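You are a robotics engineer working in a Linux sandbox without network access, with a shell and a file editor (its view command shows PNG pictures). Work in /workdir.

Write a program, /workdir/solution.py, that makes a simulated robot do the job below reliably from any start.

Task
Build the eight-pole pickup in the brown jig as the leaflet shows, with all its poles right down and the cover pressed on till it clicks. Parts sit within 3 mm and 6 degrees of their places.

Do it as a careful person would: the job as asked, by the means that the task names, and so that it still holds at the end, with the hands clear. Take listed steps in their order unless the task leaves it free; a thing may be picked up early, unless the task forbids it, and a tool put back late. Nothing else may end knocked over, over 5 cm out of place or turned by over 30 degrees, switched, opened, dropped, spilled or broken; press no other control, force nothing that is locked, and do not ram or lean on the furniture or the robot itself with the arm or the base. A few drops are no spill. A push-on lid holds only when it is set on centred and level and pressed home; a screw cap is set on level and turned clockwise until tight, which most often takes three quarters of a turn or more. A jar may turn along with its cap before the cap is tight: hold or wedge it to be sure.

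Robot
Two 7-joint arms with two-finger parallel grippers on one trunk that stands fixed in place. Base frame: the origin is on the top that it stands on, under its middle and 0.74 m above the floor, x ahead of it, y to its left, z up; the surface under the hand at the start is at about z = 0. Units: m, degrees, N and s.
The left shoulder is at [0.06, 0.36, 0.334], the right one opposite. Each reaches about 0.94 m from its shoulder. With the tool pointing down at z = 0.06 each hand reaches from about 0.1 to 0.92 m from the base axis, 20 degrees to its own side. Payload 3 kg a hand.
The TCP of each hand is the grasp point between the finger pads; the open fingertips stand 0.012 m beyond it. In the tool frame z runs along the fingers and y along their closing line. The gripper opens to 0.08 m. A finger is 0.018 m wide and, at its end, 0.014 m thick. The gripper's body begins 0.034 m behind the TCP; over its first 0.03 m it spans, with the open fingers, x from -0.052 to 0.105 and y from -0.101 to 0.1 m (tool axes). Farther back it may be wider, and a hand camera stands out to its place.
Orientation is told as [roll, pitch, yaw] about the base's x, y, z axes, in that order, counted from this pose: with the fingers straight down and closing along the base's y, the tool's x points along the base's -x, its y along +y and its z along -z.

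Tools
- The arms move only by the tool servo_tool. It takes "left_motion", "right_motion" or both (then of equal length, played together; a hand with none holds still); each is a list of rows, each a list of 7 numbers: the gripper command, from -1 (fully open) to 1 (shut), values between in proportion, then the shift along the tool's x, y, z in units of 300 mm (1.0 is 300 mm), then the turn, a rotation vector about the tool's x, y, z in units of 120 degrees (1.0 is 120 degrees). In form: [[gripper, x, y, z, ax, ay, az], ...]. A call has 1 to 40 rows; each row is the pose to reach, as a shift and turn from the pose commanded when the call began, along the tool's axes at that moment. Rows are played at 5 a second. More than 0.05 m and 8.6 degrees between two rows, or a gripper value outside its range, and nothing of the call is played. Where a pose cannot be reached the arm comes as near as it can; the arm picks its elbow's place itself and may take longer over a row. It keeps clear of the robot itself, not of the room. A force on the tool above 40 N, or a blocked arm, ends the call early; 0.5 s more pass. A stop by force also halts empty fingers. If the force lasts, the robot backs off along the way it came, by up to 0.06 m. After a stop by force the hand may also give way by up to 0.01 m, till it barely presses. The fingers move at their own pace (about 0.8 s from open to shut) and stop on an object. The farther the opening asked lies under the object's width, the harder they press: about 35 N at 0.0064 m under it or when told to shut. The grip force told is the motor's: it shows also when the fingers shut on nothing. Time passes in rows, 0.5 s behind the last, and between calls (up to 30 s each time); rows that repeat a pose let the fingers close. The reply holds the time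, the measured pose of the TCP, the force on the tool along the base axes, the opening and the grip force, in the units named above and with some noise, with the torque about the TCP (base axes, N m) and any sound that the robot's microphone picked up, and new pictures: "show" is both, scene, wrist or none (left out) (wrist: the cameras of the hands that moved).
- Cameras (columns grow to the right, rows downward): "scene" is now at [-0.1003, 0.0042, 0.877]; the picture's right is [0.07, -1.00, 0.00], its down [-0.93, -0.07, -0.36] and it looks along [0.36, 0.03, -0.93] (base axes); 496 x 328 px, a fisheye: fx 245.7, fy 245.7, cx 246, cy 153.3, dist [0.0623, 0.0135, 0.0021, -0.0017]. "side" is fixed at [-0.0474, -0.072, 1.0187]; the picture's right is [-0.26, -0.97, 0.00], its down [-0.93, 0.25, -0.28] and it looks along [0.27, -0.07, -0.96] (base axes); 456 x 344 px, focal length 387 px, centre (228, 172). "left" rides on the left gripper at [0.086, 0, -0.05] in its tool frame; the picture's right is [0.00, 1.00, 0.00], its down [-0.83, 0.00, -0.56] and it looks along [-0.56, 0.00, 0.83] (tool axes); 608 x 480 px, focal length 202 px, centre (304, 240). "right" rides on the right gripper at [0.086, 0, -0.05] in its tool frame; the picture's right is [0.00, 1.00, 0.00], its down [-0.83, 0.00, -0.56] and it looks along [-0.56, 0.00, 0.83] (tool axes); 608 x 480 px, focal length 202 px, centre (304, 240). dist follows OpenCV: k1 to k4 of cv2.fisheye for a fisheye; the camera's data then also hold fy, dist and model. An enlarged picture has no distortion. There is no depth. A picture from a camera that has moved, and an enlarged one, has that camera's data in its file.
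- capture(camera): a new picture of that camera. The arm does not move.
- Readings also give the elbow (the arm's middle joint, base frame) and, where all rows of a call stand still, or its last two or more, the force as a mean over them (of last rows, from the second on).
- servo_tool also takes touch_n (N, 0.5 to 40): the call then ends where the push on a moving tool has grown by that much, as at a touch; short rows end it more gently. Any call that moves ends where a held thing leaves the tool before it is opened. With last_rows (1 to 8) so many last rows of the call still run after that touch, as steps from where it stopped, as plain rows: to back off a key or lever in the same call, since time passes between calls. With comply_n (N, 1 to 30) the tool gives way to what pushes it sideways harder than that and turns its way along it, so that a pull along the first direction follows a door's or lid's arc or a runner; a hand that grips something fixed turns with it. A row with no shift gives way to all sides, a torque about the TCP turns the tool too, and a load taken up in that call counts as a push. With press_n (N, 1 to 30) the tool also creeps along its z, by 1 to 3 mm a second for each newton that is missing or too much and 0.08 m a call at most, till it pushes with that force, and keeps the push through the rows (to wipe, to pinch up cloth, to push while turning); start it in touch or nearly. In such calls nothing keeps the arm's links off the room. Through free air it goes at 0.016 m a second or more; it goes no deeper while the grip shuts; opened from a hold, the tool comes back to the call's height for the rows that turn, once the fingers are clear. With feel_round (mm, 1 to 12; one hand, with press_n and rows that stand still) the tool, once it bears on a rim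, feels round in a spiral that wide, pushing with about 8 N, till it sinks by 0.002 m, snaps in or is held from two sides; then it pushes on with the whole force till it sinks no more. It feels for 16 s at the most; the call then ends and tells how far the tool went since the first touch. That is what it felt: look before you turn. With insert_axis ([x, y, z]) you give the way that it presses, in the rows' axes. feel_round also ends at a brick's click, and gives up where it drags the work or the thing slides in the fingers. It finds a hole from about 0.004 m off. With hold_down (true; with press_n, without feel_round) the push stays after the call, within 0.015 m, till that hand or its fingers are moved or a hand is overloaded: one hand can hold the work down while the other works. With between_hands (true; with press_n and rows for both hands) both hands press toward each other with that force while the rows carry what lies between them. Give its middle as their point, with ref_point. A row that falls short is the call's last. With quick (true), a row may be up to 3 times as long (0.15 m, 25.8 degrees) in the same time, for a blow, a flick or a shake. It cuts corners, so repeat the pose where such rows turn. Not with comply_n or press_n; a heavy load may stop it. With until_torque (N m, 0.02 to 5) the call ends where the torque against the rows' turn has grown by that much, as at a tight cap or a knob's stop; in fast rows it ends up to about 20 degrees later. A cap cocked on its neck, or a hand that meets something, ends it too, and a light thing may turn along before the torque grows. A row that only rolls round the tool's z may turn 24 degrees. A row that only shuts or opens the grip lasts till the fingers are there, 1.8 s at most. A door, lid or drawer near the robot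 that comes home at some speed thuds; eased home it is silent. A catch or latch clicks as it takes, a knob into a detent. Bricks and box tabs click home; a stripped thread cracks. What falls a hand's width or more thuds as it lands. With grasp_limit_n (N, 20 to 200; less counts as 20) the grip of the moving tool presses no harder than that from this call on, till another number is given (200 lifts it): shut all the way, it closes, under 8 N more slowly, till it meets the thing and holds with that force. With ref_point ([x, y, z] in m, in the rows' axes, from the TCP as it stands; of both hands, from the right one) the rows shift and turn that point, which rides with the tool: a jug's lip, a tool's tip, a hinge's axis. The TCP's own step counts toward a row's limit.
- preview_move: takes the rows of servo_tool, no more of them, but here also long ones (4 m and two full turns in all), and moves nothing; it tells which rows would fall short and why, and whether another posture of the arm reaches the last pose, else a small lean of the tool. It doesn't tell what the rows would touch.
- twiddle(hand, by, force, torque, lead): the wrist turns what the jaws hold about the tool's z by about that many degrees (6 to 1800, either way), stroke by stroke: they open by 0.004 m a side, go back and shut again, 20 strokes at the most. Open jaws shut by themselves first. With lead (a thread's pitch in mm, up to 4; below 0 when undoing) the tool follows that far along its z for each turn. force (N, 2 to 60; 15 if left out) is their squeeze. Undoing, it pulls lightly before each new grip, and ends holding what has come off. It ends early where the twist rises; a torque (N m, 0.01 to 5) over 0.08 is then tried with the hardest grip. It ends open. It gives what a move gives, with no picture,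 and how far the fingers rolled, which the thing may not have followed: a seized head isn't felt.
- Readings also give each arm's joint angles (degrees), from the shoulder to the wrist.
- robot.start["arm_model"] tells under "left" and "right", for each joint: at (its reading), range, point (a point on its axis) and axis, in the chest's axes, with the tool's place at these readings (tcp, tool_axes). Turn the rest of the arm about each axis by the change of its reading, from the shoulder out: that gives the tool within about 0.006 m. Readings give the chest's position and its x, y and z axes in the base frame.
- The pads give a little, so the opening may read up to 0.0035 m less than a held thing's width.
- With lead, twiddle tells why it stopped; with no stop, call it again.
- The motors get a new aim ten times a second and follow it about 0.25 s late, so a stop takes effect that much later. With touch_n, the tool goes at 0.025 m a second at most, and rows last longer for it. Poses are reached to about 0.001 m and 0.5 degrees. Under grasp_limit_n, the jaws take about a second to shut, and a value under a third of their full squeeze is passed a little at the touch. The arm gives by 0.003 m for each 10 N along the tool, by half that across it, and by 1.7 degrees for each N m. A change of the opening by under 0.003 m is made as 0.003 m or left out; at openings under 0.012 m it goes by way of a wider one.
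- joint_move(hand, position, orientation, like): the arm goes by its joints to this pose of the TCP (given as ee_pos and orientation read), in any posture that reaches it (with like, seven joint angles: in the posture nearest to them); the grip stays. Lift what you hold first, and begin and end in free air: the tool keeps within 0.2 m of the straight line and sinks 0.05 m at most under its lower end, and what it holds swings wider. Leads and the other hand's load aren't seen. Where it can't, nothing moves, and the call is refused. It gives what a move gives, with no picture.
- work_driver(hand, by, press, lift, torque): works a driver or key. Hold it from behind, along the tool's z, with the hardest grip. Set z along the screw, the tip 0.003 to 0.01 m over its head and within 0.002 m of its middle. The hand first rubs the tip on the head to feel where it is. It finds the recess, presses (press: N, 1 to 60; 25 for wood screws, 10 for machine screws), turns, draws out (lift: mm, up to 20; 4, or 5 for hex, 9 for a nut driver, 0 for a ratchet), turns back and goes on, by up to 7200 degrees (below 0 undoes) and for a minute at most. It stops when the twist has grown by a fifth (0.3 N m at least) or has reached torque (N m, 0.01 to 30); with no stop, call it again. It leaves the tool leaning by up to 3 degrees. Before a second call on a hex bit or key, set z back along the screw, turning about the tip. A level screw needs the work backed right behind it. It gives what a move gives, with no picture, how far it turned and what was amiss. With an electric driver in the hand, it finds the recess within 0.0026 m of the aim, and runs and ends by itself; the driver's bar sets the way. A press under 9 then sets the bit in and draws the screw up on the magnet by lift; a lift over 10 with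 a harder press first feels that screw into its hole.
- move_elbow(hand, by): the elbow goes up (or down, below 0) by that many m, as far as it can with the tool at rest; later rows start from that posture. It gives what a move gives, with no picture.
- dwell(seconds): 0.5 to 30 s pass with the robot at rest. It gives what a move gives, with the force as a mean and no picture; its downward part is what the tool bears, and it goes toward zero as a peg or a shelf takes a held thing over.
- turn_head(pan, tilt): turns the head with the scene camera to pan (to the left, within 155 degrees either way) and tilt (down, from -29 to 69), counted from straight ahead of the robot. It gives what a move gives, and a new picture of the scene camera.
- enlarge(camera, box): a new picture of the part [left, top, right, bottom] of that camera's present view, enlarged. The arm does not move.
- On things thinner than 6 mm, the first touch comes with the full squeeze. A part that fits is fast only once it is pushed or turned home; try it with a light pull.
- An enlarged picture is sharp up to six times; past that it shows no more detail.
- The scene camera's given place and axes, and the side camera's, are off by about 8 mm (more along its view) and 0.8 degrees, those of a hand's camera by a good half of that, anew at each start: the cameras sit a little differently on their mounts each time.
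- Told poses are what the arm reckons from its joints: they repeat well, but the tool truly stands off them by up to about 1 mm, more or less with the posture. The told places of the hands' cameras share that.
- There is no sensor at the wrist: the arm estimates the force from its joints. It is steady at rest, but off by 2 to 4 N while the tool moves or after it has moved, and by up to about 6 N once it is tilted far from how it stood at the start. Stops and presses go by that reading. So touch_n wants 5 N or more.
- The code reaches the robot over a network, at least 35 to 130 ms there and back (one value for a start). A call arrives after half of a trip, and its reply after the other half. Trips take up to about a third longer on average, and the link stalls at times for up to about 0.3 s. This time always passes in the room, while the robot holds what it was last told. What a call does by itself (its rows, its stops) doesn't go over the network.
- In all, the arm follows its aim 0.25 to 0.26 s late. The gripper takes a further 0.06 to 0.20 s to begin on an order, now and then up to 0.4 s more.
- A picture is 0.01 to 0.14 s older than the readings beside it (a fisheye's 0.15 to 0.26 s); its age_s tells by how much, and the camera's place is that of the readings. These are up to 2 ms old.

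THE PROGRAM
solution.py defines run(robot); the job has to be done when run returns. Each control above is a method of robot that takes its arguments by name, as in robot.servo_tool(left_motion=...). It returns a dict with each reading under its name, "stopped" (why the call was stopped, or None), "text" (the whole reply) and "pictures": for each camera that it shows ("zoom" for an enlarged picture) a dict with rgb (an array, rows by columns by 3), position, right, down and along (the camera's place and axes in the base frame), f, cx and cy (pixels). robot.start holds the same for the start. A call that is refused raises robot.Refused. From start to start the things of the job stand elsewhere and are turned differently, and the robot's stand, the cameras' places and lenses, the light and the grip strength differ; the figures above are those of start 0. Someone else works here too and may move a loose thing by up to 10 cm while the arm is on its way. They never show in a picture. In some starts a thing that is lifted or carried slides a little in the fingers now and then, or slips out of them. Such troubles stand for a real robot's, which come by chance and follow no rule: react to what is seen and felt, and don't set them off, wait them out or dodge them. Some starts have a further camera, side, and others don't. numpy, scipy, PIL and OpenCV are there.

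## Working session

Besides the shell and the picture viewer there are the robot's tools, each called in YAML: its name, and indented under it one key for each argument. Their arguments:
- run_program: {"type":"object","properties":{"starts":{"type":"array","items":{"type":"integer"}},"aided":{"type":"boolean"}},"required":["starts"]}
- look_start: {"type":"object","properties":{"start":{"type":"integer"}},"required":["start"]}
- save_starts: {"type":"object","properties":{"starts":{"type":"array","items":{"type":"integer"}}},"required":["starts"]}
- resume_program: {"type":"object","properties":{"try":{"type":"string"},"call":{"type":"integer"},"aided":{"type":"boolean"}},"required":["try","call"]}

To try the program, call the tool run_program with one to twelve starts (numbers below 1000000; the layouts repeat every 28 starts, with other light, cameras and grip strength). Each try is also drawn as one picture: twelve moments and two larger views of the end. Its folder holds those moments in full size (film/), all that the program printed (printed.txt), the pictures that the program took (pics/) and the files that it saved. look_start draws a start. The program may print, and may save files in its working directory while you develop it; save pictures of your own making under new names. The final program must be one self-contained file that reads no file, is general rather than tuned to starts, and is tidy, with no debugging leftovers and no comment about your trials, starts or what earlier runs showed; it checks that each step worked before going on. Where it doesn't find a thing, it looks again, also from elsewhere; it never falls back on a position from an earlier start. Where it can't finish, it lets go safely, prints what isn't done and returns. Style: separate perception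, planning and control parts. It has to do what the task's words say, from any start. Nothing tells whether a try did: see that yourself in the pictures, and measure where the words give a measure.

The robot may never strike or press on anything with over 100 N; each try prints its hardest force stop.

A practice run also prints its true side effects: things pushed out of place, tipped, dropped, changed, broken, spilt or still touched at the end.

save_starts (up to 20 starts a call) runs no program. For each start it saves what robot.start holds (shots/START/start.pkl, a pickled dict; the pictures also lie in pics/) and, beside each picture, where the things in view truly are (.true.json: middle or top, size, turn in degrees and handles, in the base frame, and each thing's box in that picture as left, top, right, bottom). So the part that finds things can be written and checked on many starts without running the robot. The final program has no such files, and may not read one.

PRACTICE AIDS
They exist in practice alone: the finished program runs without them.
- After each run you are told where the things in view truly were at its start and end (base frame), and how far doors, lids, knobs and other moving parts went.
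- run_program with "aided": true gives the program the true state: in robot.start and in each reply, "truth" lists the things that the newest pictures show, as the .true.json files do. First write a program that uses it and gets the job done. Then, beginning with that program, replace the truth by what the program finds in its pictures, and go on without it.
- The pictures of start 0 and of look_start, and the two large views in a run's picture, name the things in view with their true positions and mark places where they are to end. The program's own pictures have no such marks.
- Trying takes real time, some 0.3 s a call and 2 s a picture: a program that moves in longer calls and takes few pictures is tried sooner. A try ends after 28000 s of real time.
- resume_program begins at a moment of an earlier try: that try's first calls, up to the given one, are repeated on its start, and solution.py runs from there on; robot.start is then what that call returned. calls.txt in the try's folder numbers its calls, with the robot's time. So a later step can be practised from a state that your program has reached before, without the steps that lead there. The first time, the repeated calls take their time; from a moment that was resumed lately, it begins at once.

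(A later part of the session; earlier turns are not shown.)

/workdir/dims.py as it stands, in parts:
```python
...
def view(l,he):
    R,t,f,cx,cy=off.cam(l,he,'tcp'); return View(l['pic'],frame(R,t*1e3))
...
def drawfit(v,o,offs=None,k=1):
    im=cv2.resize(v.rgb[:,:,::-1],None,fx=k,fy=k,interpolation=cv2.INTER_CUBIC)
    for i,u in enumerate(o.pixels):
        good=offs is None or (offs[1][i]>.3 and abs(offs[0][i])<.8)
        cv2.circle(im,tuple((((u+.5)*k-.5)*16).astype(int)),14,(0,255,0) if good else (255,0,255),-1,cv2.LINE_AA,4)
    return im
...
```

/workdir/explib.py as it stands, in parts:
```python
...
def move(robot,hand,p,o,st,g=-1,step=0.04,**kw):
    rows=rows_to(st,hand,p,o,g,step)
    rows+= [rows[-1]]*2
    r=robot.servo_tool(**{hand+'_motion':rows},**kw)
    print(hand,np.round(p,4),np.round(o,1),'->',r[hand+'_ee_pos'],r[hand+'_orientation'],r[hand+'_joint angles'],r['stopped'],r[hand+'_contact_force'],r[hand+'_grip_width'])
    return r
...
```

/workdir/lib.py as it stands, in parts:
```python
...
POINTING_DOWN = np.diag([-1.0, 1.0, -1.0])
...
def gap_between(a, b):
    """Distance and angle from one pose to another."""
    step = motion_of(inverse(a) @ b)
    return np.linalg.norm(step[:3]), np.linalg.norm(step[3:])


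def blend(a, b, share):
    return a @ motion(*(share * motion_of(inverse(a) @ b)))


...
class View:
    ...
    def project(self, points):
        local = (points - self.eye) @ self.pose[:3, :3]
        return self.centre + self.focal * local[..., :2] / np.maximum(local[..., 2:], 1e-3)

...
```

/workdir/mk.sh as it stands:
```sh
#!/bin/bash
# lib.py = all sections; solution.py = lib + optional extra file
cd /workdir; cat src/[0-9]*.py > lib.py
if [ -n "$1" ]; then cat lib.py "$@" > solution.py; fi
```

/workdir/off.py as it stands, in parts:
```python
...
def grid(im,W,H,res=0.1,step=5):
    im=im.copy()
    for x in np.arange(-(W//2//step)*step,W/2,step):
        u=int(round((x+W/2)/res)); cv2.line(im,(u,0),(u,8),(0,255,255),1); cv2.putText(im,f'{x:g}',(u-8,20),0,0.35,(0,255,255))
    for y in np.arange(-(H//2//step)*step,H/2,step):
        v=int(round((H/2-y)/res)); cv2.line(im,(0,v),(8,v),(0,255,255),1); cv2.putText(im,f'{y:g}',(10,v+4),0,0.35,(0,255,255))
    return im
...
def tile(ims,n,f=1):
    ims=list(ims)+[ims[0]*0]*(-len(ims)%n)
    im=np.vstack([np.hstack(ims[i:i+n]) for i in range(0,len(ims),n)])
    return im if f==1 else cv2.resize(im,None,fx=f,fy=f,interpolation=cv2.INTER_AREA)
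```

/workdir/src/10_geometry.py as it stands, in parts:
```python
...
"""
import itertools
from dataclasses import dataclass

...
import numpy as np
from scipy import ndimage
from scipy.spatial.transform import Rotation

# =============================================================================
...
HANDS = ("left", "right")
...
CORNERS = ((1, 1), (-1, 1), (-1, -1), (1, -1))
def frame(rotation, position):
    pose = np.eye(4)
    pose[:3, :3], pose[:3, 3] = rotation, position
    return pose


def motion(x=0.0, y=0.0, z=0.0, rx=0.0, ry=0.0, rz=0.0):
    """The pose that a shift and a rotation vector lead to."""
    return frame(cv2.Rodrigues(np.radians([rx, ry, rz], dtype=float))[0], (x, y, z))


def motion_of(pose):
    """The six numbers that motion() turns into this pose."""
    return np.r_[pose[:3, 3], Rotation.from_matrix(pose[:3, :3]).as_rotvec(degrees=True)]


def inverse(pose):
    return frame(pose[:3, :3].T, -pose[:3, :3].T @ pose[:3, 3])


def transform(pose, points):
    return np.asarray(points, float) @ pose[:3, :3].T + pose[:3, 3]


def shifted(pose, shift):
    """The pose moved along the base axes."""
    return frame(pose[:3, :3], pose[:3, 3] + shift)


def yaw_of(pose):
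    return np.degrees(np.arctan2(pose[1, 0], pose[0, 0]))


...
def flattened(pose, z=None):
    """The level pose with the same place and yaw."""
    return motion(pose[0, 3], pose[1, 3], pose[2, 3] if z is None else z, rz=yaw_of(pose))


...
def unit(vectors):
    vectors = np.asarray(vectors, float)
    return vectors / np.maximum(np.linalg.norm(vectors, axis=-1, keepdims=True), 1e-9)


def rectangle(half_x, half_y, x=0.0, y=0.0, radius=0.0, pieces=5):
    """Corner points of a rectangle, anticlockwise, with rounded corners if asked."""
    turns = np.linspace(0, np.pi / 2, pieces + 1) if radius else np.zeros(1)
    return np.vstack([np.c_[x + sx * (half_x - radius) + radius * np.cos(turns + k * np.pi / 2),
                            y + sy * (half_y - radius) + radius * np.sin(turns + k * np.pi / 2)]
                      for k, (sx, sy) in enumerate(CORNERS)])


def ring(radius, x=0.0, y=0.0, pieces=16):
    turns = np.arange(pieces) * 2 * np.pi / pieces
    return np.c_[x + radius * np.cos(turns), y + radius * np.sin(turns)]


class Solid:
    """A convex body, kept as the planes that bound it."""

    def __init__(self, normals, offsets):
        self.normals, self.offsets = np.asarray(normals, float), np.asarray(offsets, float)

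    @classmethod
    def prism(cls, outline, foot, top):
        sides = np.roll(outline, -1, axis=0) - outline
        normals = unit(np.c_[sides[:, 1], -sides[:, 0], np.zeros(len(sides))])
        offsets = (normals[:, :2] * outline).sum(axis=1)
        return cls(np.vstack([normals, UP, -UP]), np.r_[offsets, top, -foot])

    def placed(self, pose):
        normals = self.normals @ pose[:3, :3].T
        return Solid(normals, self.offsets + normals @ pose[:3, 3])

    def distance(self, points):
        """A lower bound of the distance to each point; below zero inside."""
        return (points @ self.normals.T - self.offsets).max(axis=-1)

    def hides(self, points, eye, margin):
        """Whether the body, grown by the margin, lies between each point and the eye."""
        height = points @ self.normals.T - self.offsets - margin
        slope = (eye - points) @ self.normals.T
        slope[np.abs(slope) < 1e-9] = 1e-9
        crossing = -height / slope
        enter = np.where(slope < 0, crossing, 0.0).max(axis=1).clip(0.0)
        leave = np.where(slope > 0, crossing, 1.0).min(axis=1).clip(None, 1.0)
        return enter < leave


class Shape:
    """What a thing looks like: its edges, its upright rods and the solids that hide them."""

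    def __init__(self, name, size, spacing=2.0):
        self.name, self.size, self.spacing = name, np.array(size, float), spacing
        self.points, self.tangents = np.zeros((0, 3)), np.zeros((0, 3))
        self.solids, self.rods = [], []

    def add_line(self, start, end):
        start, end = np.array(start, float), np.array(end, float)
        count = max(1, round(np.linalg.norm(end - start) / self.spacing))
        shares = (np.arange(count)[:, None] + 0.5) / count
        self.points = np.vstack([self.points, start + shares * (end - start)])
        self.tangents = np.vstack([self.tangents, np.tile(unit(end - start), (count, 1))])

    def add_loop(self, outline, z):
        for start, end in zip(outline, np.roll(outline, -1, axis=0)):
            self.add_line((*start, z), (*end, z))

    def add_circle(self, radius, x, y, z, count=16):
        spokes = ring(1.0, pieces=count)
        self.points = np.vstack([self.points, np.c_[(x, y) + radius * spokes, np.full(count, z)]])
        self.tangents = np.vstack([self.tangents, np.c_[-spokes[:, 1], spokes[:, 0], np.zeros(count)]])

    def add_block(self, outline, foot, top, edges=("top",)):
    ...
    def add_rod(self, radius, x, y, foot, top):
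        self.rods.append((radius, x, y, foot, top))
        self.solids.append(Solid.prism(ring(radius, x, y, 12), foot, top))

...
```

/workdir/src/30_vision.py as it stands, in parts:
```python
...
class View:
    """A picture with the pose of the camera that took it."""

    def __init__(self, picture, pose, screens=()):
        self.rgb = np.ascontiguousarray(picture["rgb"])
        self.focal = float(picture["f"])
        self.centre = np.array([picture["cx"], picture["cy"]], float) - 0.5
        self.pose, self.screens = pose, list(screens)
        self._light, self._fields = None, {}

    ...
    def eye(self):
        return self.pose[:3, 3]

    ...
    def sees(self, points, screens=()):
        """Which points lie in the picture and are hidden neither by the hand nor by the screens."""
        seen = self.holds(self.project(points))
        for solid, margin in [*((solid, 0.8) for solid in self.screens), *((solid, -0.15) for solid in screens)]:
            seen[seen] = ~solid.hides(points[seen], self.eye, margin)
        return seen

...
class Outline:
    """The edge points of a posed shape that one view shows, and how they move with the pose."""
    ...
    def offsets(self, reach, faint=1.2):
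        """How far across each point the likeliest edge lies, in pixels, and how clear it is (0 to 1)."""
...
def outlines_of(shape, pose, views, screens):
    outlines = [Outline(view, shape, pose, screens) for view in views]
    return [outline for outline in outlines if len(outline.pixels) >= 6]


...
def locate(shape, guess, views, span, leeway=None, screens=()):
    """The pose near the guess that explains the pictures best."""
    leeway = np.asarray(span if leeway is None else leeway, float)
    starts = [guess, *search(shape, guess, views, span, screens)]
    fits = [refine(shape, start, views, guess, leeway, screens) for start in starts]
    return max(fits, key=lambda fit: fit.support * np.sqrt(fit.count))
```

View /workdir/v/t.png

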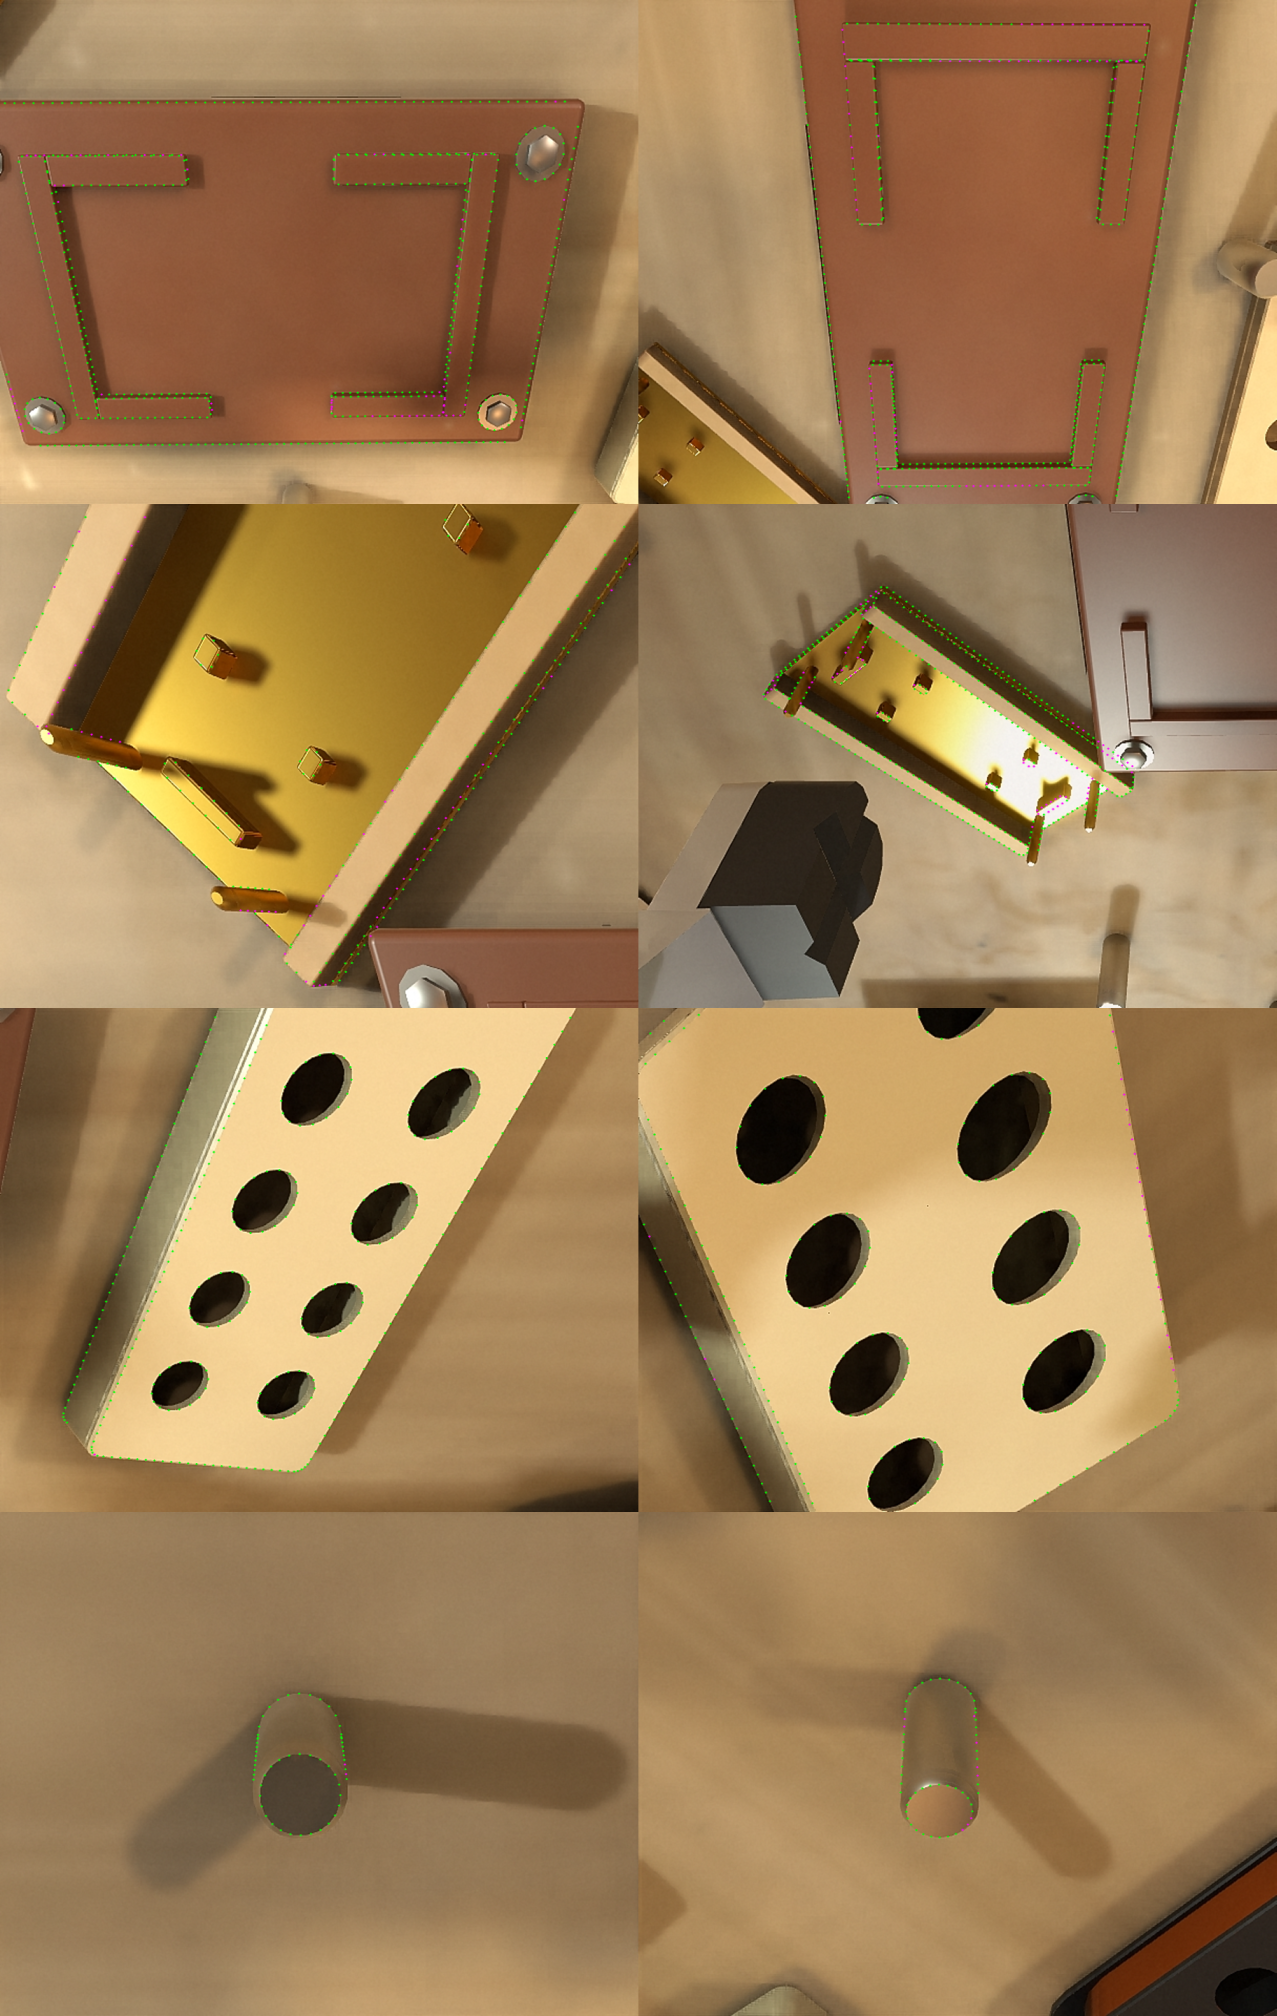

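```bash
cd /workdir; python3 - <<'E'
import re
s=open('src/10_geometry.py').read()
a=s.index('class Solid:'); b=s.index('class Shape:')
s=s[:a]+'''class Solid:
    """A convex body, kept as its corners and the planes that bound it."""

    def __init__(self, corners, normals=None):
        self.corners = np.asarray(corners, float)
        if normals is None:
            normals = np.unique(ConvexHull(self.corners).equations[:, :3].round(5), axis=0)
        self.normals, self.offsets = normals, (self.corners @ normals.T).max(axis=0)
        self.low, self.high = self.corners.min(axis=0), self.corners.max(axis=0)

    @classmethod
    def prism(cls, outline, foot, top):
        return cls([(*corner, z) for corner in outline for z in (foot, top)])

    @classmethod
    def box(cls, xs, ys, zs):
        return cls(list(itertools.product(xs, ys, zs)), np.vstack([np.eye(3), -np.eye(3)]))

    def placed(self, pose):
        return Solid(transform(pose, self.corners), self.normals @ pose[:3, :3].T)

    def swept(self, shift):
        """The room that the body takes up on a straight move."""
        sides = np.cross(self.normals, shift)
        sides = unit(sides[np.linalg.norm(sides, axis=1) > 1e-3])
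        return Solid(np.vstack([self.corners, self.corners + shift]), np.vstack([self.normals, sides, -sides]))

    def distance(self, points):
        """A lower bound of the distance to each point; below zero inside."""
        return (points @ self.normals.T - self.offsets).max(axis=-1)

    def separation(self, other):
        """A lower bound of the distance to another body; below zero if they may overlap."""
        return max(((other.corners @ self.normals.T).min(axis=0) - self.offsets).max(),
                   ((self.corners @ other.normals.T).min(axis=0) - other.offsets).max())

    def hides(self, points, eye, margin):
        """Whether the body, grown by the margin, lies between each point and the eye."""
        height = points @ self.normals.T - self.offsets - margin
        slope = (eye - points) @ self.normals.T
        slope[np.abs(slope) < 1e-9] = 1e-9
        crossing = -height / slope
        enter = np.where(slope < 0, crossing, 0.0).max(axis=1).clip(0.0)
        leave = np.where(slope > 0, crossing, 1.0).min(axis=1).clip(None, 1.0)
        return enter < leave


'''+s[b:]
s=s.replace('from scipy import ndimage\n','from scipy import ndimage\nfrom scipy.spatial import ConvexHull\n').replace('import itertools\n','import functools\nimport itertools\n')
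s=s.replace('''    def __init__(self, name, size, spacing=2.0):
        self.name, self.size, self.spacing = name, np.array(size, float), spacing
''','''    def __init__(self, name, size, spacing=2.0):
        self.name, self.size, self.spacing = name, np.array(size, float), spacing
        self.hull = Solid.prism(rectangle(size[0] / 2, size[1] / 2), 0, size[2])
''')
s=s.replace('''    def add_line(self, start, end):''','''    def as_in(self, view):
        """The shape as it was when this view was taken."""
        return self

    def add_line(self, start, end):''')
open('src/10_geometry.py','w').write(s)
s=open('src/30_vision.py').read()
s=s.replace('''    def __init__(self, picture, pose, screens=()):
''','''    def __init__(self, picture, pose, screens=(), opening=80.0):
''').replace("self.pose, self.screens = pose, list(screens)","self.pose, self.screens, self.opening = pose, list(screens), opening")
s=s.replace("[Outline(view, shape, pose, screens) for view in views]","[Outline(view, shape.as_in(view), pose, screens) for view in views]")
s=s.replace("        for solid, margin in [*((solid, 0.8)","        for solid, margin in [*((solid, 0.8)").replace("            seen[seen] = ~solid.hides(points[seen], self.eye, margin)","            if seen.any():\n                seen[seen] = ~solid.hides(points[seen], self.eye, margin)")
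open('src/30_vision.py','w').write(s)
E
cat > src/20_parts.py <<'E'


# ----------------------------------------------------------------------------- the things of the job
# Each shape has its origin in the middle of its foot, x along its length and z up.

JIG_TOP = 14.0
HOLE_PLACES = (-28.5, -9.5, 9.5, 28.5)
ROW_PLACES = (-11.8, 11.8)


def jig_shape():
    shape = Shape("jig", (138, 79, 18))
    shape.add_block(rectangle(68.8, 39.5), 0, JIG_TOP, edges=())
    shape.add_loop(rectangle(68.8, 39.5), JIG_TOP - 0.3)
    for side in (-1, 1):
        shape.add_block(rectangle(2.83, 30.07, side * 48.85), JIG_TOP, 16.85, edges=("top", "foot"))
    for sx, sy in CORNERS:
        shape.add_block(rectangle(14.92, 2.76, sx * 31.1, sy * 27.31), JIG_TOP, 16.85, edges=("top", "foot"))
        shape.add_block(ring(3.2, sx * 61.1, sy * 30.0, 8), JIG_TOP, 18.0, edges=())
        shape.add_circle(5.17, sx * 61.1, sy * 30.0, 15.15)
    return shape


def baseplate_shape():
    shape = Shape("baseplate", (89.6, 46.6, 18))
    shape.add_block(rectangle(44.75, 23.35), 0, 2.2, edges=("top", "foot"))
    for side in (-1, 1):
        shape.add_block(rectangle(44.8, 2.52, 0, side * 20.75), 2.2, 8.0, edges=("top", "sides"))
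        shape.add_block(rectangle(1.35, 5.8, side * 35.3), 2.2, 6.9)
    for sx, sy in CORNERS:
        shape.add_rod(1.5, sx * 40.25, sy * 11.8, 2.2, 15.0)
        shape.add_block(rectangle(1.93, 1.08, sx * 19.0, sy * 7.8), 2.2, 6.05)
    return shape


def magnet_shape():
    shape = Shape("magnet", (65.6, 11.8, 6), spacing=1.5)
    shape.add_block(rectangle(32.75, 5.87), 0, 5.95, edges=("top", "foot", "sides"))
    return shape


def coil_shape():
    shape = Shape("coil", (89, 22.5, 12))
    flange = rectangle(44.5, 11.25, radius=9.0)
    shape.add_block(flange, 0, 1.05, edges=("top", "foot"))
    shape.add_block(flange, 10.95, 12.0, edges=("top", "foot"))
    shape.add_block(rectangle(37, 10.3, radius=9.0, pieces=3), 1.05, 10.95, edges=())
    for x in HOLE_PLACES:
        shape.add_circle(5.17, x, 0, 12.0)
    for side in (-1, 1):
        shape.add_circle(2.12, side * 40.27, 0, 12.0, count=10)
    shape.hull = Solid.prism(rectangle(44.5, 11.25, radius=9.0, pieces=2), 0, 12)
    return shape


def pole_shape():
    shape = Shape("pole", (9.5, 9.5, 24), spacing=1.2)
    shape.add_rod(4.75, 0, 0, 1.2, 22.8)
    shape.add_circle(3.98, 0, 0, 24.0, count=24)
    for z in (1.2, 22.8):
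        shape.add_circle(4.75, 0, 0, z, count=24)
    shape.hull = Solid.prism(ring(4.9, pieces=12), 0, 24)
    return shape


def cover_shape():
    shape = Shape("cover", (94.6, 51.4, 16))
    shape.add_block(rectangle(47.3, 25.65, radius=3.2, pieces=2), 0, 15.5, edges=("foot",))
    shape.add_loop(rectangle(46.75, 25.2, radius=2.6, pieces=2), 16.0)
    for x, y in itertools.product(HOLE_PLACES, ROW_PLACES):
        shape.add_circle(5.7, x, y, 16.0)
    return shape


JIG, BASEPLATE, MAGNET = jig_shape(), baseplate_shape(), magnet_shape()
COIL, POLE, COVER = coil_shape(), pole_shape(), cover_shape()


# ----------------------------------------------------------------------------- the hand, in the tool frame

WIDE_OPEN = 80.0
FINGERTIP = 12.0
CAMERA_MOUNT = frame(np.array([[0, 1, 0], unit([-0.8265, 0, -0.563]), unit([-0.563, 0, 0.8265])]).T, (86, 0, -50))

# Edges of one finger that face the camera; y counts from the face of its pad.
FINGER_EDGES = (((8.84, 9.40, 9.61), (9.10, 9.33, -5.62)), ((8.69, 14.30, 9.47), (8.87, 14.35, -5.80)),
                ((8.13, 0.19, 10.17), (8.17, 9.20, 10.33)), ((10.51, 7.95, -5.97), (-8.69, 7.97, -5.95)),
                ((-8.84, 0.44, -5.28), (-8.71, 8.18, -5.56)), ((9.30, 15.85, -6.64), (10.36, 25.65, -23.13)),
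                ((-8.79, 7.87, -5.79), (-9.92, 15.38, -18.81)), ((10.47, 25.14, -23.26), (10.44, 25.21, -35.26)))

FINGER_SOLIDS = (
    Solid.box((-9, 9), (0, 14.4), (-6, FINGERTIP - 0.5)),
    Solid([(sx * x, y, z) for sx in (-1, 1) for x, y, z in
           ((9.5, 8, -6), (9.5, 15.9, -6), (10.5, 25.7, -23), (10.5, 25.7, -35), (10.5, 12, -35))]))

BODY_SOLIDS = (
    Solid([(sx * x, sy * y, z) for sx, sy in CORNERS for x, y, z in ((20, 102, -34), (31, 104, -90), (31, 104, -112))]),
    Solid([(x, sy * 20, z) for sy in (-1, 1) for x, z in ((70, -42), (106, -46), (112, -85), (20, -112), (20, -80))]),
    Solid.box((-55, -15), (-20, 20), (-82, -42)),
    Solid.prism(ring(46, pieces=8), -262, -112),
    Solid.prism(ring(88, pieces=8), -157, -118))


def finger_solids(opening):
    return [solid.placed(motion(y=side * opening / 2, rz=90 - 90 * side))
            for side in (-1, 1) for solid in FINGER_SOLIDS]


def hand_solids(opening):
    return [*finger_solids(opening), *BODY_SOLIDS]


class Fingers:
    """The edges of both fingers, at the opening that each view was taken with."""

    @staticmethod
    @functools.lru_cache(maxsize=8)
    def at(opening):
        shape = Shape("fingers", (18, opening + 50, 45), spacing=0.8)
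        for side, edge in itertools.product((-1, 1), np.array(FINGER_EDGES)):
            start, end = (edge + (0, opening / 2, 0)) * (1, side, 1)
            shape.add_line(start + 0.08 * (end - start), end + 0.08 * (start - end))
        return shape

    def as_in(self, view):
        return self.at(view.opening)
E
./mk.sh; cat > t_cal.py <<'E'
import pickle,numpy as np,cv2,off,time
from lib import *
from dims import drawfit
HE=pickle.load(open('he_b.pkl','rb')); ims=[]
for s in (0,4):
  L=pickle.load(open(f'runs/007_start{s}/log.pkl','rb'))
  for h in HANDS:
    F=[l for l in L if l['tag']=='finger' and l['hand']==h and l['st'][h+'_grip_width']>0.01]
    V=[View(l['pic'],CAMERA_MOUNT,opening=l['st'][h+'_grip_width']*1e3) for l in F]
    t=time.time()
    f=locate(Fingers(),np.eye(4),V,(9,9,9,0,0,0),(5,5,5,.6,.6,.6))
    M=inverse(f.pose)@CAMERA_MOUNT; he=HE[s,h,'tcp']; Mt=CAMERA_MOUNT@motion(*he[:3]*1e3,*np.degrees(he[3:]))
    print(s,h,[(v.opening,v.focal) for v in V],motion_of(f.pose),'err',motion_of(M@inverse(Mt)),f.support,f.count,f.spread,time.time()-t)
    for v in V[::2]:
        o=Outline(v,Fingers.at(v.opening),f.pose); ims.append(drawfit(v,o,o.offsets(2)))
cv2.imwrite('v/t.png',off.tile(ims,4,.8))
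E
python3 t_cal.py
```

```text
0 left [(80.0, 372.2), (51.8, 454.9), (24.0, 532.8)] [-0.26  -1.223  3.875  0.797 -0.175 -0.133] err [ 0.076 -0.029  0.098 -0.003  0.005 -0.023] 0.8763216227121803 601 [0.029 0.013 0.023 0.039 0.088 0.059] 0.3050544261932373
0 right [(80.0, 372.2), (51.8, 454.9), (24.0, 532.8)] [ 1.955  3.076 -0.285  0.138 -0.135 -0.014] err [ 0.01   0.012 -0.193 -0.003  0.124  0.046] 0.8626431834577186 579 [0.028 0.014 0.021 0.037 0.094 0.057] 0.24817180633544922
4 left [(79.9, 372.2), (51.8, 454.9), (24.1, 532.8)] [-2.86   0.792  2.51   0.033 -0.318 -0.052] err [-0.22  -0.033 -0.038  0.006 -0.146 -0.035] 0.829850609205378 602 [0.03  0.014 0.023 0.039 0.094 0.061] 0.2858734130859375
4 right [(79.9, 372.2), (51.8, 454.9), (24.1, 532.8)] [-4.686  4.369 -0.876  0.434  0.391 -0.362] err [ 0.082  0.042 -0.261  0.005 -0.047  0.129] 0.8361381947163619 600 [0.03  0.014 0.022 0.036 0.095 0.06 ] 0.3986687660217285
```

View /workdir/v/t.png

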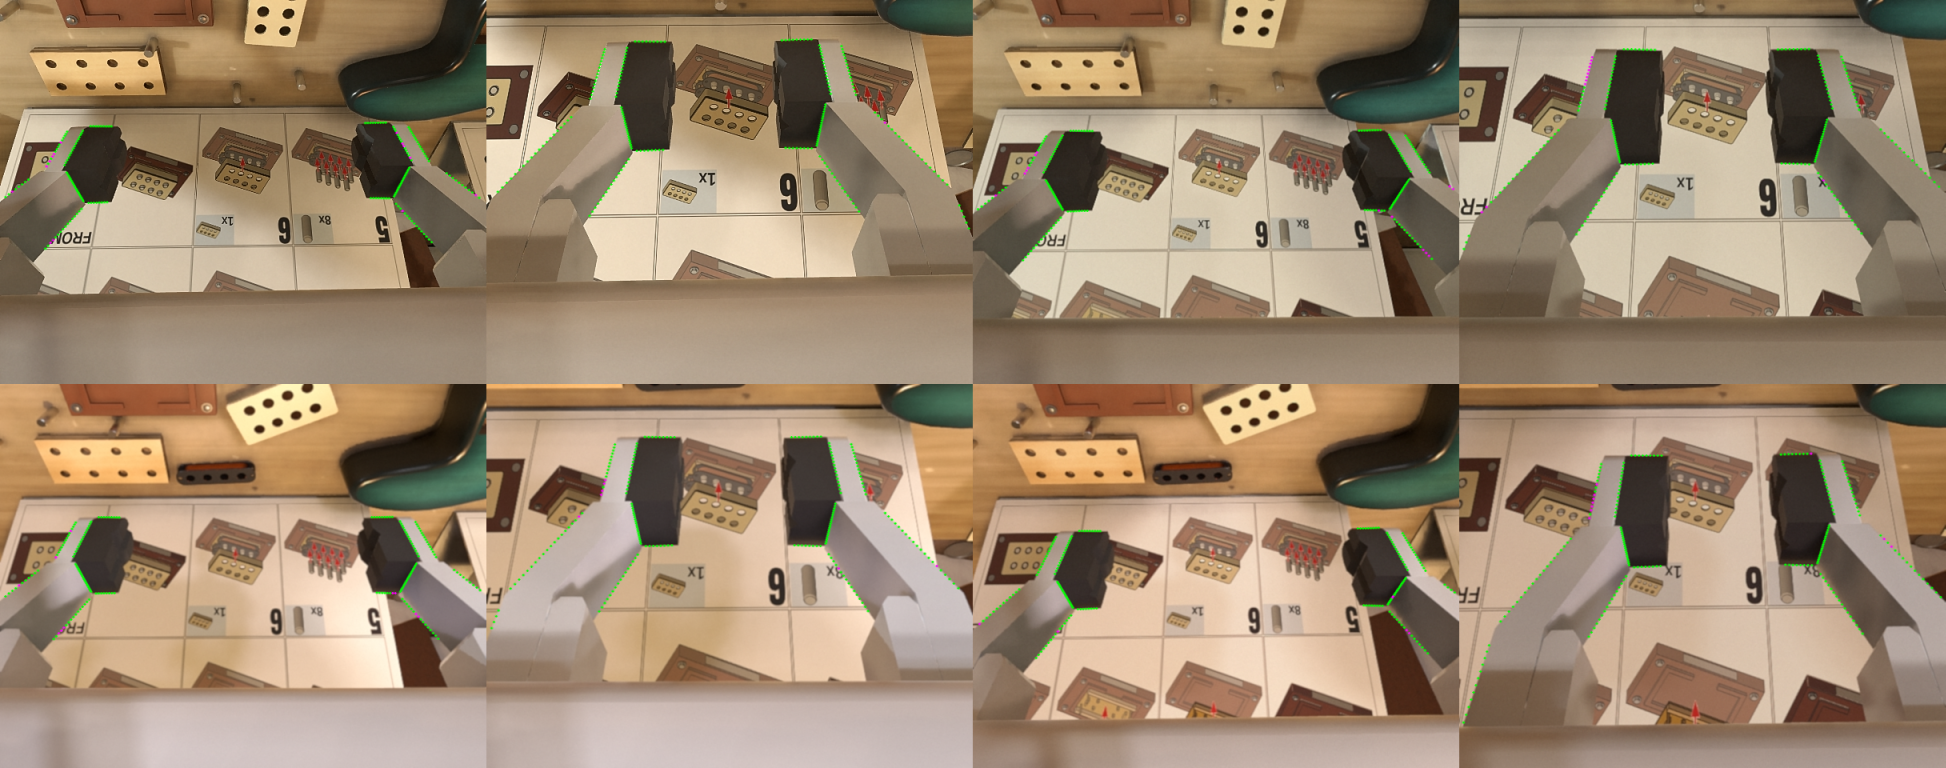

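```bash
cd /workdir; cat > src/50_kinematics.py <<'E'


# =============================================================================
# Planning: the arms' reach
# =============================================================================

def spin(axis, angles):
    """Rotation matrices about one axis, for an array of angles in radians."""
    cross = np.cross(np.eye(3), axis)
    angles = np.asarray(angles)[..., None, None]
    return np.eye(3) + np.sin(angles) * cross + (1 - np.cos(angles)) * cross @ cross


def turned(rotations, vectors):
    return (rotations @ np.asarray(vectors)[..., None])[..., 0]


def angle_about(axis, start, end):
    return np.arctan2(np.cross(start, end) @ axis, (start * end).sum(axis=-1) - (start @ axis) * (end @ axis))


def two_turns(outer, inner, start, end, branch):
    """Angles about two square axes, the inner one first, that take start to end; NaN if none do."""
    along_outer, along_inner = end @ outer, start @ inner
    rest = (start * start).sum(axis=-1) - along_outer ** 2 - along_inner ** 2
    across = branch * np.sqrt(np.where(rest >= 0, rest, np.nan))
    middle = along_outer[..., None] * outer + along_inner[..., None] * inner + across[..., None] * np.cross(outer, inner)
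    return angle_about(outer, middle, end), angle_about(inner, start, middle)


class Linkage:
    """Kinematics of one arm, from the model that the robot tells."""

    def __init__(self, start, hand):
        model = start["arm_model"][hand]
        chest = frame(np.array(start["chest axes"]).T, 1000 * np.array(start["chest position"]))
        self.rest, self.limits = np.array(model["at"]), np.array(model["range"])
        self.points = transform(chest, 1000 * np.array(model["point"]))
        self.axes = unit(np.array(model["axis"]) @ chest[:3, :3].T)
        tool = Rotation.from_matrix(np.array(model["tool_axes"]).T).as_matrix()
        self.tool = chest @ frame(tool, 1000 * np.array(model["tcp"]))
        self.shoulder = self.points[1]

    def postures(self, tool):
        """All postures that put the tool there, with the last joint in steps of four degrees."""
        shoulder, elbow, wrist, flange = self.points[[1, 3, 5, 6]]
        last = np.radians(np.arange(*self.limits[6], 4.0) - self.rest[6])
        last, wrist_branch, shoulder_branch = (grid.ravel() for grid in np.meshgrid(last, (-1, 1), (-1, 1)))
        move = tool @ inverse(self.tool)
        rotation = move[:3, :3] @ spin(self.axes[6], -last)
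        reach = transform(move, flange) + turned(rotation, wrist - flange) - shoulder
        upper, fore = shoulder - elbow, wrist - elbow
        cosine = (upper @ upper + fore @ fore - (reach ** 2).sum(axis=1)) / (
            2 * np.linalg.norm(upper) * np.linalg.norm(fore))
        opened = angle_about(self.axes[3], fore, upper)
        bend = opened - np.sign(opened) * np.arccos(np.where(np.abs(cosine) <= 1, cosine, np.nan))
        back = elbow + turned(spin(self.axes[3], -bend), upper) - wrist
        roll, pitch = two_turns(self.axes[4], self.axes[5], turned(rotation.transpose(0, 2, 1), -reach), back,
                                wrist_branch)
        ball = rotation @ spin(self.axes[5], -pitch) @ spin(self.axes[4], -roll) @ spin(self.axes[3], -bend)
        pan, lift = two_turns(self.axes[0], self.axes[1], np.tile(self.axes[2], (len(last), 1)), ball @ self.axes[2],
                              shoulder_branch)
        twisted = spin(self.axes[1], -lift) @ spin(self.axes[0], -pan) @ ball @ self.axes[1]
        twist = angle_about(self.axes[2], self.axes[1], twisted)
        joints = self.rest + np.degrees(np.stack([pan, lift, twist, bend, roll, pitch, last], axis=1))
        middle = self.limits.mean(axis=1)
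        joints = (joints - middle + 180) % 360 - 180 + middle
        return joints[self.slack(joints) > 0]

    def slack(self, joints):
        """Degrees left to the nearest joint limit."""
        return np.minimum(joints - self.limits[:, 0], self.limits[:, 1] - joints).min(axis=-1)

    def skeleton(self, joints):
        """The joints' places and the tool's pose, for an array of postures."""
        joints = np.atleast_2d(joints)
        rotation, shift = np.tile(np.eye(3), (len(joints), 1, 1)), np.zeros((len(joints), 3))
        places = []
        for point, axis, angles in zip(self.points, self.axes, np.radians(joints - self.rest).T):
            places.append(rotation @ point + shift)
            rotation = rotation @ spin(axis, angles)
            shift = places[-1] - rotation @ point
        moves = np.tile(np.eye(4), (len(joints), 1, 1))
        moves[:, :3, :3], moves[:, :3, 3] = rotation, shift
        return np.stack(places, axis=1), moves @ self.tool
E
cat > src/70_control.py <<'E'


# =============================================================================
# Control
# =============================================================================

def tool_pose(x, y, z, yaw=0.0, pitch=0.0):
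    """A tool that points down; a pitch above zero leans the hand away from its camera's side."""
    return motion(x, y, z, rz=yaw) @ frame(POINTING_DOWN, (0, 0, 0)) @ motion(ry=pitch)


class Arm:
    """One arm with its gripper and its camera."""

    def __init__(self, robot, hand):
        self.robot, self.hand = robot, hand
        self.linkage = Linkage(robot.start, hand)
        self.reply = robot.start
        self.aim = self.pose
        self.asked_opening = WIDE_OPEN
        self.mount = CAMERA_MOUNT

    # ------------------------------------------------------------------------- readings

    def reading(self, name):
        return np.array(self.reply[f"{self.hand}_{name}"], float)

    @property
    def pose(self):
        rotation = Rotation.from_euler("xyz", self.reading("orientation"), degrees=True).as_matrix()
        return frame(rotation @ POINTING_DOWN, 1000 * self.reading("ee_pos"))

    @property
    def opening(self):
        return 1000 * float(self.reading("grip_width"))

    @property
    def joints(self):
        return self.reading("joint angles")

    @property
    def force(self):
        return self.reading("contact_force")

    # ------------------------------------------------------------------------- moving

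    def rows(self, poses):
        grip = float(np.clip(1 - 2 * self.asked_opening / WIDE_OPEN, -1, 1))
        return [[grip, *map(float, motion_of(inverse(self.aim) @ pose) / np.repeat((300, 120), 3))] for pose in poses]

    def steps(self, path, stride, turn=7.5):
        poses = []
        for start, end in zip([self.aim, *path], path):
            distance, angle = gap_between(start, end)
            count = int(max(distance / stride, angle / turn)) + 1
            poses += [blend(start, end, (k + 1) / count) for k in range(count)]
        return poses

    def shortfall(self, path):
        """What the robot says stands in the way of this path, or None."""
        reply = self.robot.preview_move(**{f"{self.hand}_motion": self.rows(self.steps(path, 150, 40))})
        return reply.get(f"{self.hand} hand would fall short")

    def follow(self, path, stride=40.0, opening=None, rest=1, **options):
        """Plays the path and tells whether the tool got to its end."""
        if opening is not None:
            self.asked_opening = opening
        poses = self.steps(path, stride)
        poses += poses[-1:] * rest
        for first in range(0, len(poses), 40):
            batch = poses[first:first + 40]
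            self.reply = self.robot.servo_tool(**{f"{self.hand}_motion": self.rows(batch)}, **options)
            self.aim = batch[-1]
            distance, angle = gap_between(self.aim, self.pose)
            if self.reply["stopped"] or distance > 6 or angle > 4:
                self.aim = self.pose
                return False
        return True

    def set_opening(self, opening, **options):
        return self.follow([self.aim], opening=opening, **options)

    def jump(self, goal, like):
        """Goes to the goal by the joints, in the posture nearest to the given one."""
        orientation = Rotation.from_matrix(goal[:3, :3] @ POINTING_DOWN).as_euler("xyz", degrees=True)
        try:
            self.reply = self.robot.joint_move(hand=self.hand, position=(goal[:3, 3] / 1000).tolist(),
                                               orientation=orientation.tolist(), like=list(map(float, like)))
        except self.robot.Refused:
            return False
        arrived = not self.reply["stopped"] and gap_between(goal, self.pose)[0] < 3
        self.aim = goal if arrived else self.pose
        return arrived

    # ------------------------------------------------------------------------- looking

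    def camera(self):
        """The view that the camera has now, without a picture."""
        picture = {"rgb": np.zeros((480, 608, 3), np.uint8), "f": 202.0, "cx": 304.0, "cy": 240.0}
        return self.view_of(picture)

    def view_of(self, picture):
        screens = [solid.placed(self.pose) for solid in hand_solids(self.opening)[:5]]
        return View(picture, self.pose @ self.mount, screens, round(self.opening, 1))

    def enlarged(self, middle, zoom):
        half = np.array([304.0, 240.0]) / zoom
        middle = np.clip(middle, half, (608, 480) - half)
        box = np.r_[middle - half, middle + half].clip(0, (608, 480, 608, 480))
        return self.view_of(self.robot.enlarge(camera=self.hand, box=box.tolist())["pictures"]["zoom"])

    def look_at(self, points):
        """The closest view that holds all these points."""
        pixels = (self.camera().project(np.asarray(points, float)) + 0.5).clip(0, (608, 480))
        low, high = pixels.min(axis=0), pixels.max(axis=0)
        zoom = np.clip(np.min((608, 480) / np.maximum(high - low, 1.0)), 1.0, 6.0)
        return self.enlarged((low + high) / 2, zoom)

    def calibrate(self):
        """Finds how the camera sits on the hand, from the fingers at two openings."""
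        self.mount, views = CAMERA_MOUNT, []
        for opening in (24.0, WIDE_OPEN):
            self.set_opening(opening, rest=4)
            bounds = Solid.box((-18, 18), (-opening / 2 - 32, opening / 2 + 32), (-34, 18)).corners
            view = self.look_at(transform(self.pose, bounds))
            view.pose, view.screens = CAMERA_MOUNT, []
            views.append(view)
        fit = locate(Fingers(), np.eye(4), views, (10, 10, 10, 0, 0, 0), (5, 5, 5, 0.6, 0.6, 0.6))
        self.mount = inverse(fit.pose) @ CAMERA_MOUNT
        return fit.support > 0.55
E
./mk.sh; cat > t_ik.py <<'E'
import pickle,time
from lib import *
class R: pass
for s in (0,2):
  r=R(); r.start=pickle.load(open(f'shots/{s}/start.pkl','rb'))
  for h in HANDS:
    a=Arm(r,h); t=time.time(); Q=a.linkage.postures(a.pose); dt=time.time()-t
    i=np.abs(Q-a.joints).max(1).argmin(); print(h,len(Q),Q[i].round(1),a.joints,dt)
    T=tool_pose(300,-200,20,40,20); Q=a.linkage.postures(T); P,TT=a.linkage.skeleton(Q); print(len(Q),np.abs(TT-T).max((0,1)))
print(tool_pose(0,0,0,0,20).round(2))
E
python3 t_ik.py
```

```text
left 27 [37.8 22.9 -2.6 88.6  1.1 68.5 35. ] [31.3 23.   5.2 88.6 -2.1 68.6 36.9] 0.002492666244506836
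29 [7.77156117e-16 8.23124324e-16 8.88178420e-16 8.65583624e-02]
right 48 [-34.3 -26.2   2.5 158.6   1.5  47.6 -33. ] [-36.1 -26.2   4.5 158.6   2.7  47.6 -33.9] 0.0017733573913574219
46 [1.16573418e-15 1.11022302e-15 1.16573418e-15 7.17669965e-02]
left 32 [ 39.4  18.9  -0.4 101.4   0.2  59.7  39. ] [ 32.4  19.    7.4 101.4  -2.7  59.8  40.9] 0.0022275447845458984
29 [9.99200722e-16 1.30780709e-15 8.04911693e-16 6.67800136e-02]
right 43 [-89.5 -20.1   0.7 144.6   0.3  55.5 -89. ] [-88.6 -20.1  -0.2 144.6   0.   55.5 -88.7] 0.0018460750579833984
46 [8.88178420e-16 9.99200722e-16 7.77156117e-16 9.68046435e-02]
[[-0.94  0.   -0.34  0.  ]
 [ 0.    1.    0.    0.  ]
 [ 0.34  0.   -0.94  0.  ]
 [ 0.    0.    0.    1.  ]]
```

```bash
cd /workdir; cat > xutil.py <<'E'

import pickle
np.set_printoptions(suppress=True,precision=2,linewidth=200)
LOG=[]
STD=('stopped','text','clock','pictures','chest position','chest axes','head pan, tilt','truth')
def extra(r): return {k:v for k,v in r.items() if k not in STD and not k.startswith(('left_','right_')) and 'joints allow' not in k}
def rep(a,tag):
    e=inverse(a.aim)@a.pose
    print(f"{tag} t={a.reply['clock']:.0f} p={a.pose[:3,3]} err={a.pose[:3,3]-a.aim[:3,3]} {motion_of(e)[3:]} F={a.force} w={a.opening:.1f} ff={a.reading('finger_force')} {a.reply['stopped'] or ''} {extra(a.reply) or ''}")
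def keep(v,a,tag,**kw):
    LOG.append(dict(tag=tag,hand=a.hand,rgb=v.rgb,f=v.focal,cx=v.centre[0]+.5,cy=v.centre[1]+.5,pose=v.pose,tool=a.pose,opening=a.opening,**kw)); return v
def dump(): pickle.dump(LOG,open('log.pkl','wb'))
def desc(T): return f"({T[0,3]:.2f},{T[1,3]:.2f},{T[2,3]:.2f}) yaw {yaw_of(T):.2f} tilt {motion_of(inverse(flattened(T))@T)[3:5]}"
def bounds(shape,T,m): return transform(T,Solid.box((-shape.size[0]/2-m,shape.size[0]/2+m),(-shape.size[1]/2-m,shape.size[1]/2+m),(0,shape.size[2])).corners)
E
cat > x1.py <<'E'

def see(a,shape,T,span,leeway=None,tag='',screens=()):
    v=keep(a.look_at(bounds(shape,T,6)),a,tag or shape.name,guess=T)
    f=locate(shape,T,[v],span,leeway,screens); print('  see',tag or shape.name,desc(f.pose),f'sup {f.support:.2f} n {f.count}'); return f.pose
def go(a,path,tag,**kw):
    ok=a.follow(path,**kw); rep(a,tag); return ok
def up(T,z): return shifted(T,(0,0,z))
def travel(a,T,z=90):
    p=[up(a.aim,max(0,z-a.aim[2,3])),up(T,max(0,z-T[2,3])),T]
    s=a.shortfall(p)
    if s: print('SHORT',s)
    go(a,p,'travel')
def pick(a,shape,T,yaw,z,w):
    G=tool_pose(T[0,3],T[1,3],z,yaw); a.asked_opening=w+16
    travel(a,up(G,35)); sp=(3,3,0,0,0,0 if shape is POLE else 3)
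    T=see(a,shape,T,sp,(3,3,.4,.05,.05,3))
    y=yaw if shape is POLE else yaw+(yaw_of(T)-yaw+90)%180-90
    G=tool_pose(T[0,3],T[1,3],z,y)
    go(a,[up(G,5)],'down'); go(a,[G],'down2',touch_n=8); a.set_opening(0,rest=5); rep(a,'shut')
    held=inverse(a.pose)@T; go(a,[up(a.aim,30)],'lift')
    H=see(a,shape,a.pose@held,(2,.5,2,0,3,0),(2,.3,2,.3,3,.3),'held '+shape.name); print('  held change',motion_of(inverse(a.pose)@H@inverse(held)))
    return inverse(a.pose)@H
def place(a,shape,held,target,hover,depth,opening):
    G=target@inverse(held); travel(a,up(G,hover+15)); go(a,[up(G,hover)],'hover')
    H=see(a,shape,a.pose@held,(2,.5,2,0,3,0),(2,.3,2,.3,3,.3),'hover '+shape.name); print('  held change',motion_of(inverse(a.pose)@H@inverse(held)))
    held=inverse(a.pose)@H; G=target@inverse(held); c=np.zeros(3)
    for z in (hover-4,hover-8,depth):
        ok=go(a,[shifted(up(G,z),c)],f'descend {z}',touch_n=6,stride=4)
        print('     part off',(a.pose@held)[:3,3]-target[:3,3]); c[:2]-=(a.pose[:3,3]-G[:3,3])[:2]
        if not ok: break
    a.set_opening(opening,rest=4); rep(a,'open'); go(a,[up(a.aim,30)],'up')
    return see(a,shape,target,(1.5,1.5,3,0,0,0),(2,2,3,1,1,2),'placed '+shape.name)
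def run(robot):
  try:
    L,R=Arm(robot,'left'),Arm(robot,'right')
    print(R.jump(tool_pose(200,-760,420,0),[-70,0,0,100,0,80,-70])); rep(R,'park')
    a=L; go(a,[tool_pose(330,-195,320)],'mid'); print(a.calibrate(),motion_of(a.mount@inverse(CAMERA_MOUNT)))
    travel(a,tool_pose(326,-195,90,-90)); J=see(a,JIG,motion(326,-195,0,rz=-90),(4,4,0,0,0,3),(4,4,1,.05,.05,3))
    # drag test
    C=motion(225.4,-43.2,0,rz=1.7); a.asked_opening=0; travel(a,tool_pose(225.4,-43.2,32,1.7+90-180)); 
    go(a,[up(a.aim,-12)],'touch',touch_n=5,stride=3)
    go(a,[a.aim],'press',press_n=6,rest=6)
    p=a.aim; go(a,[motion(p[0,3]-15,p[1,3],p[2,3],rz=-20)@frame(p[:3,:3],(0,0,0))],'drag',press_n=6,stride=3)
    a.aim=a.pose; go(a,[up(a.aim,40)],'up',opening=80); 
    C=see(a,COIL,motion(218,-43,0,rz=-9),(12,8,0,0,0,14),(12,8,.4,.05,.05,14))
    held=pick(a,BASEPLATE,motion(246.8,-259.7,0,rz=130.3-180),-49.7,13,46.6)
    B=place(a,BASEPLATE,held,J@motion(z=14),12,-2,56)
    held=pick(a,MAGNET,motion(143.8,-117,0,rz=57.7-180),57.7-180,15,11.8)
    place(a,MAGNET,held,flattened(B,J[2,3]+14)@motion(z=2),14,0,17)
  finally: dump()
E
./mk.sh xutil.py x1.py
```

```text
(no output)
```

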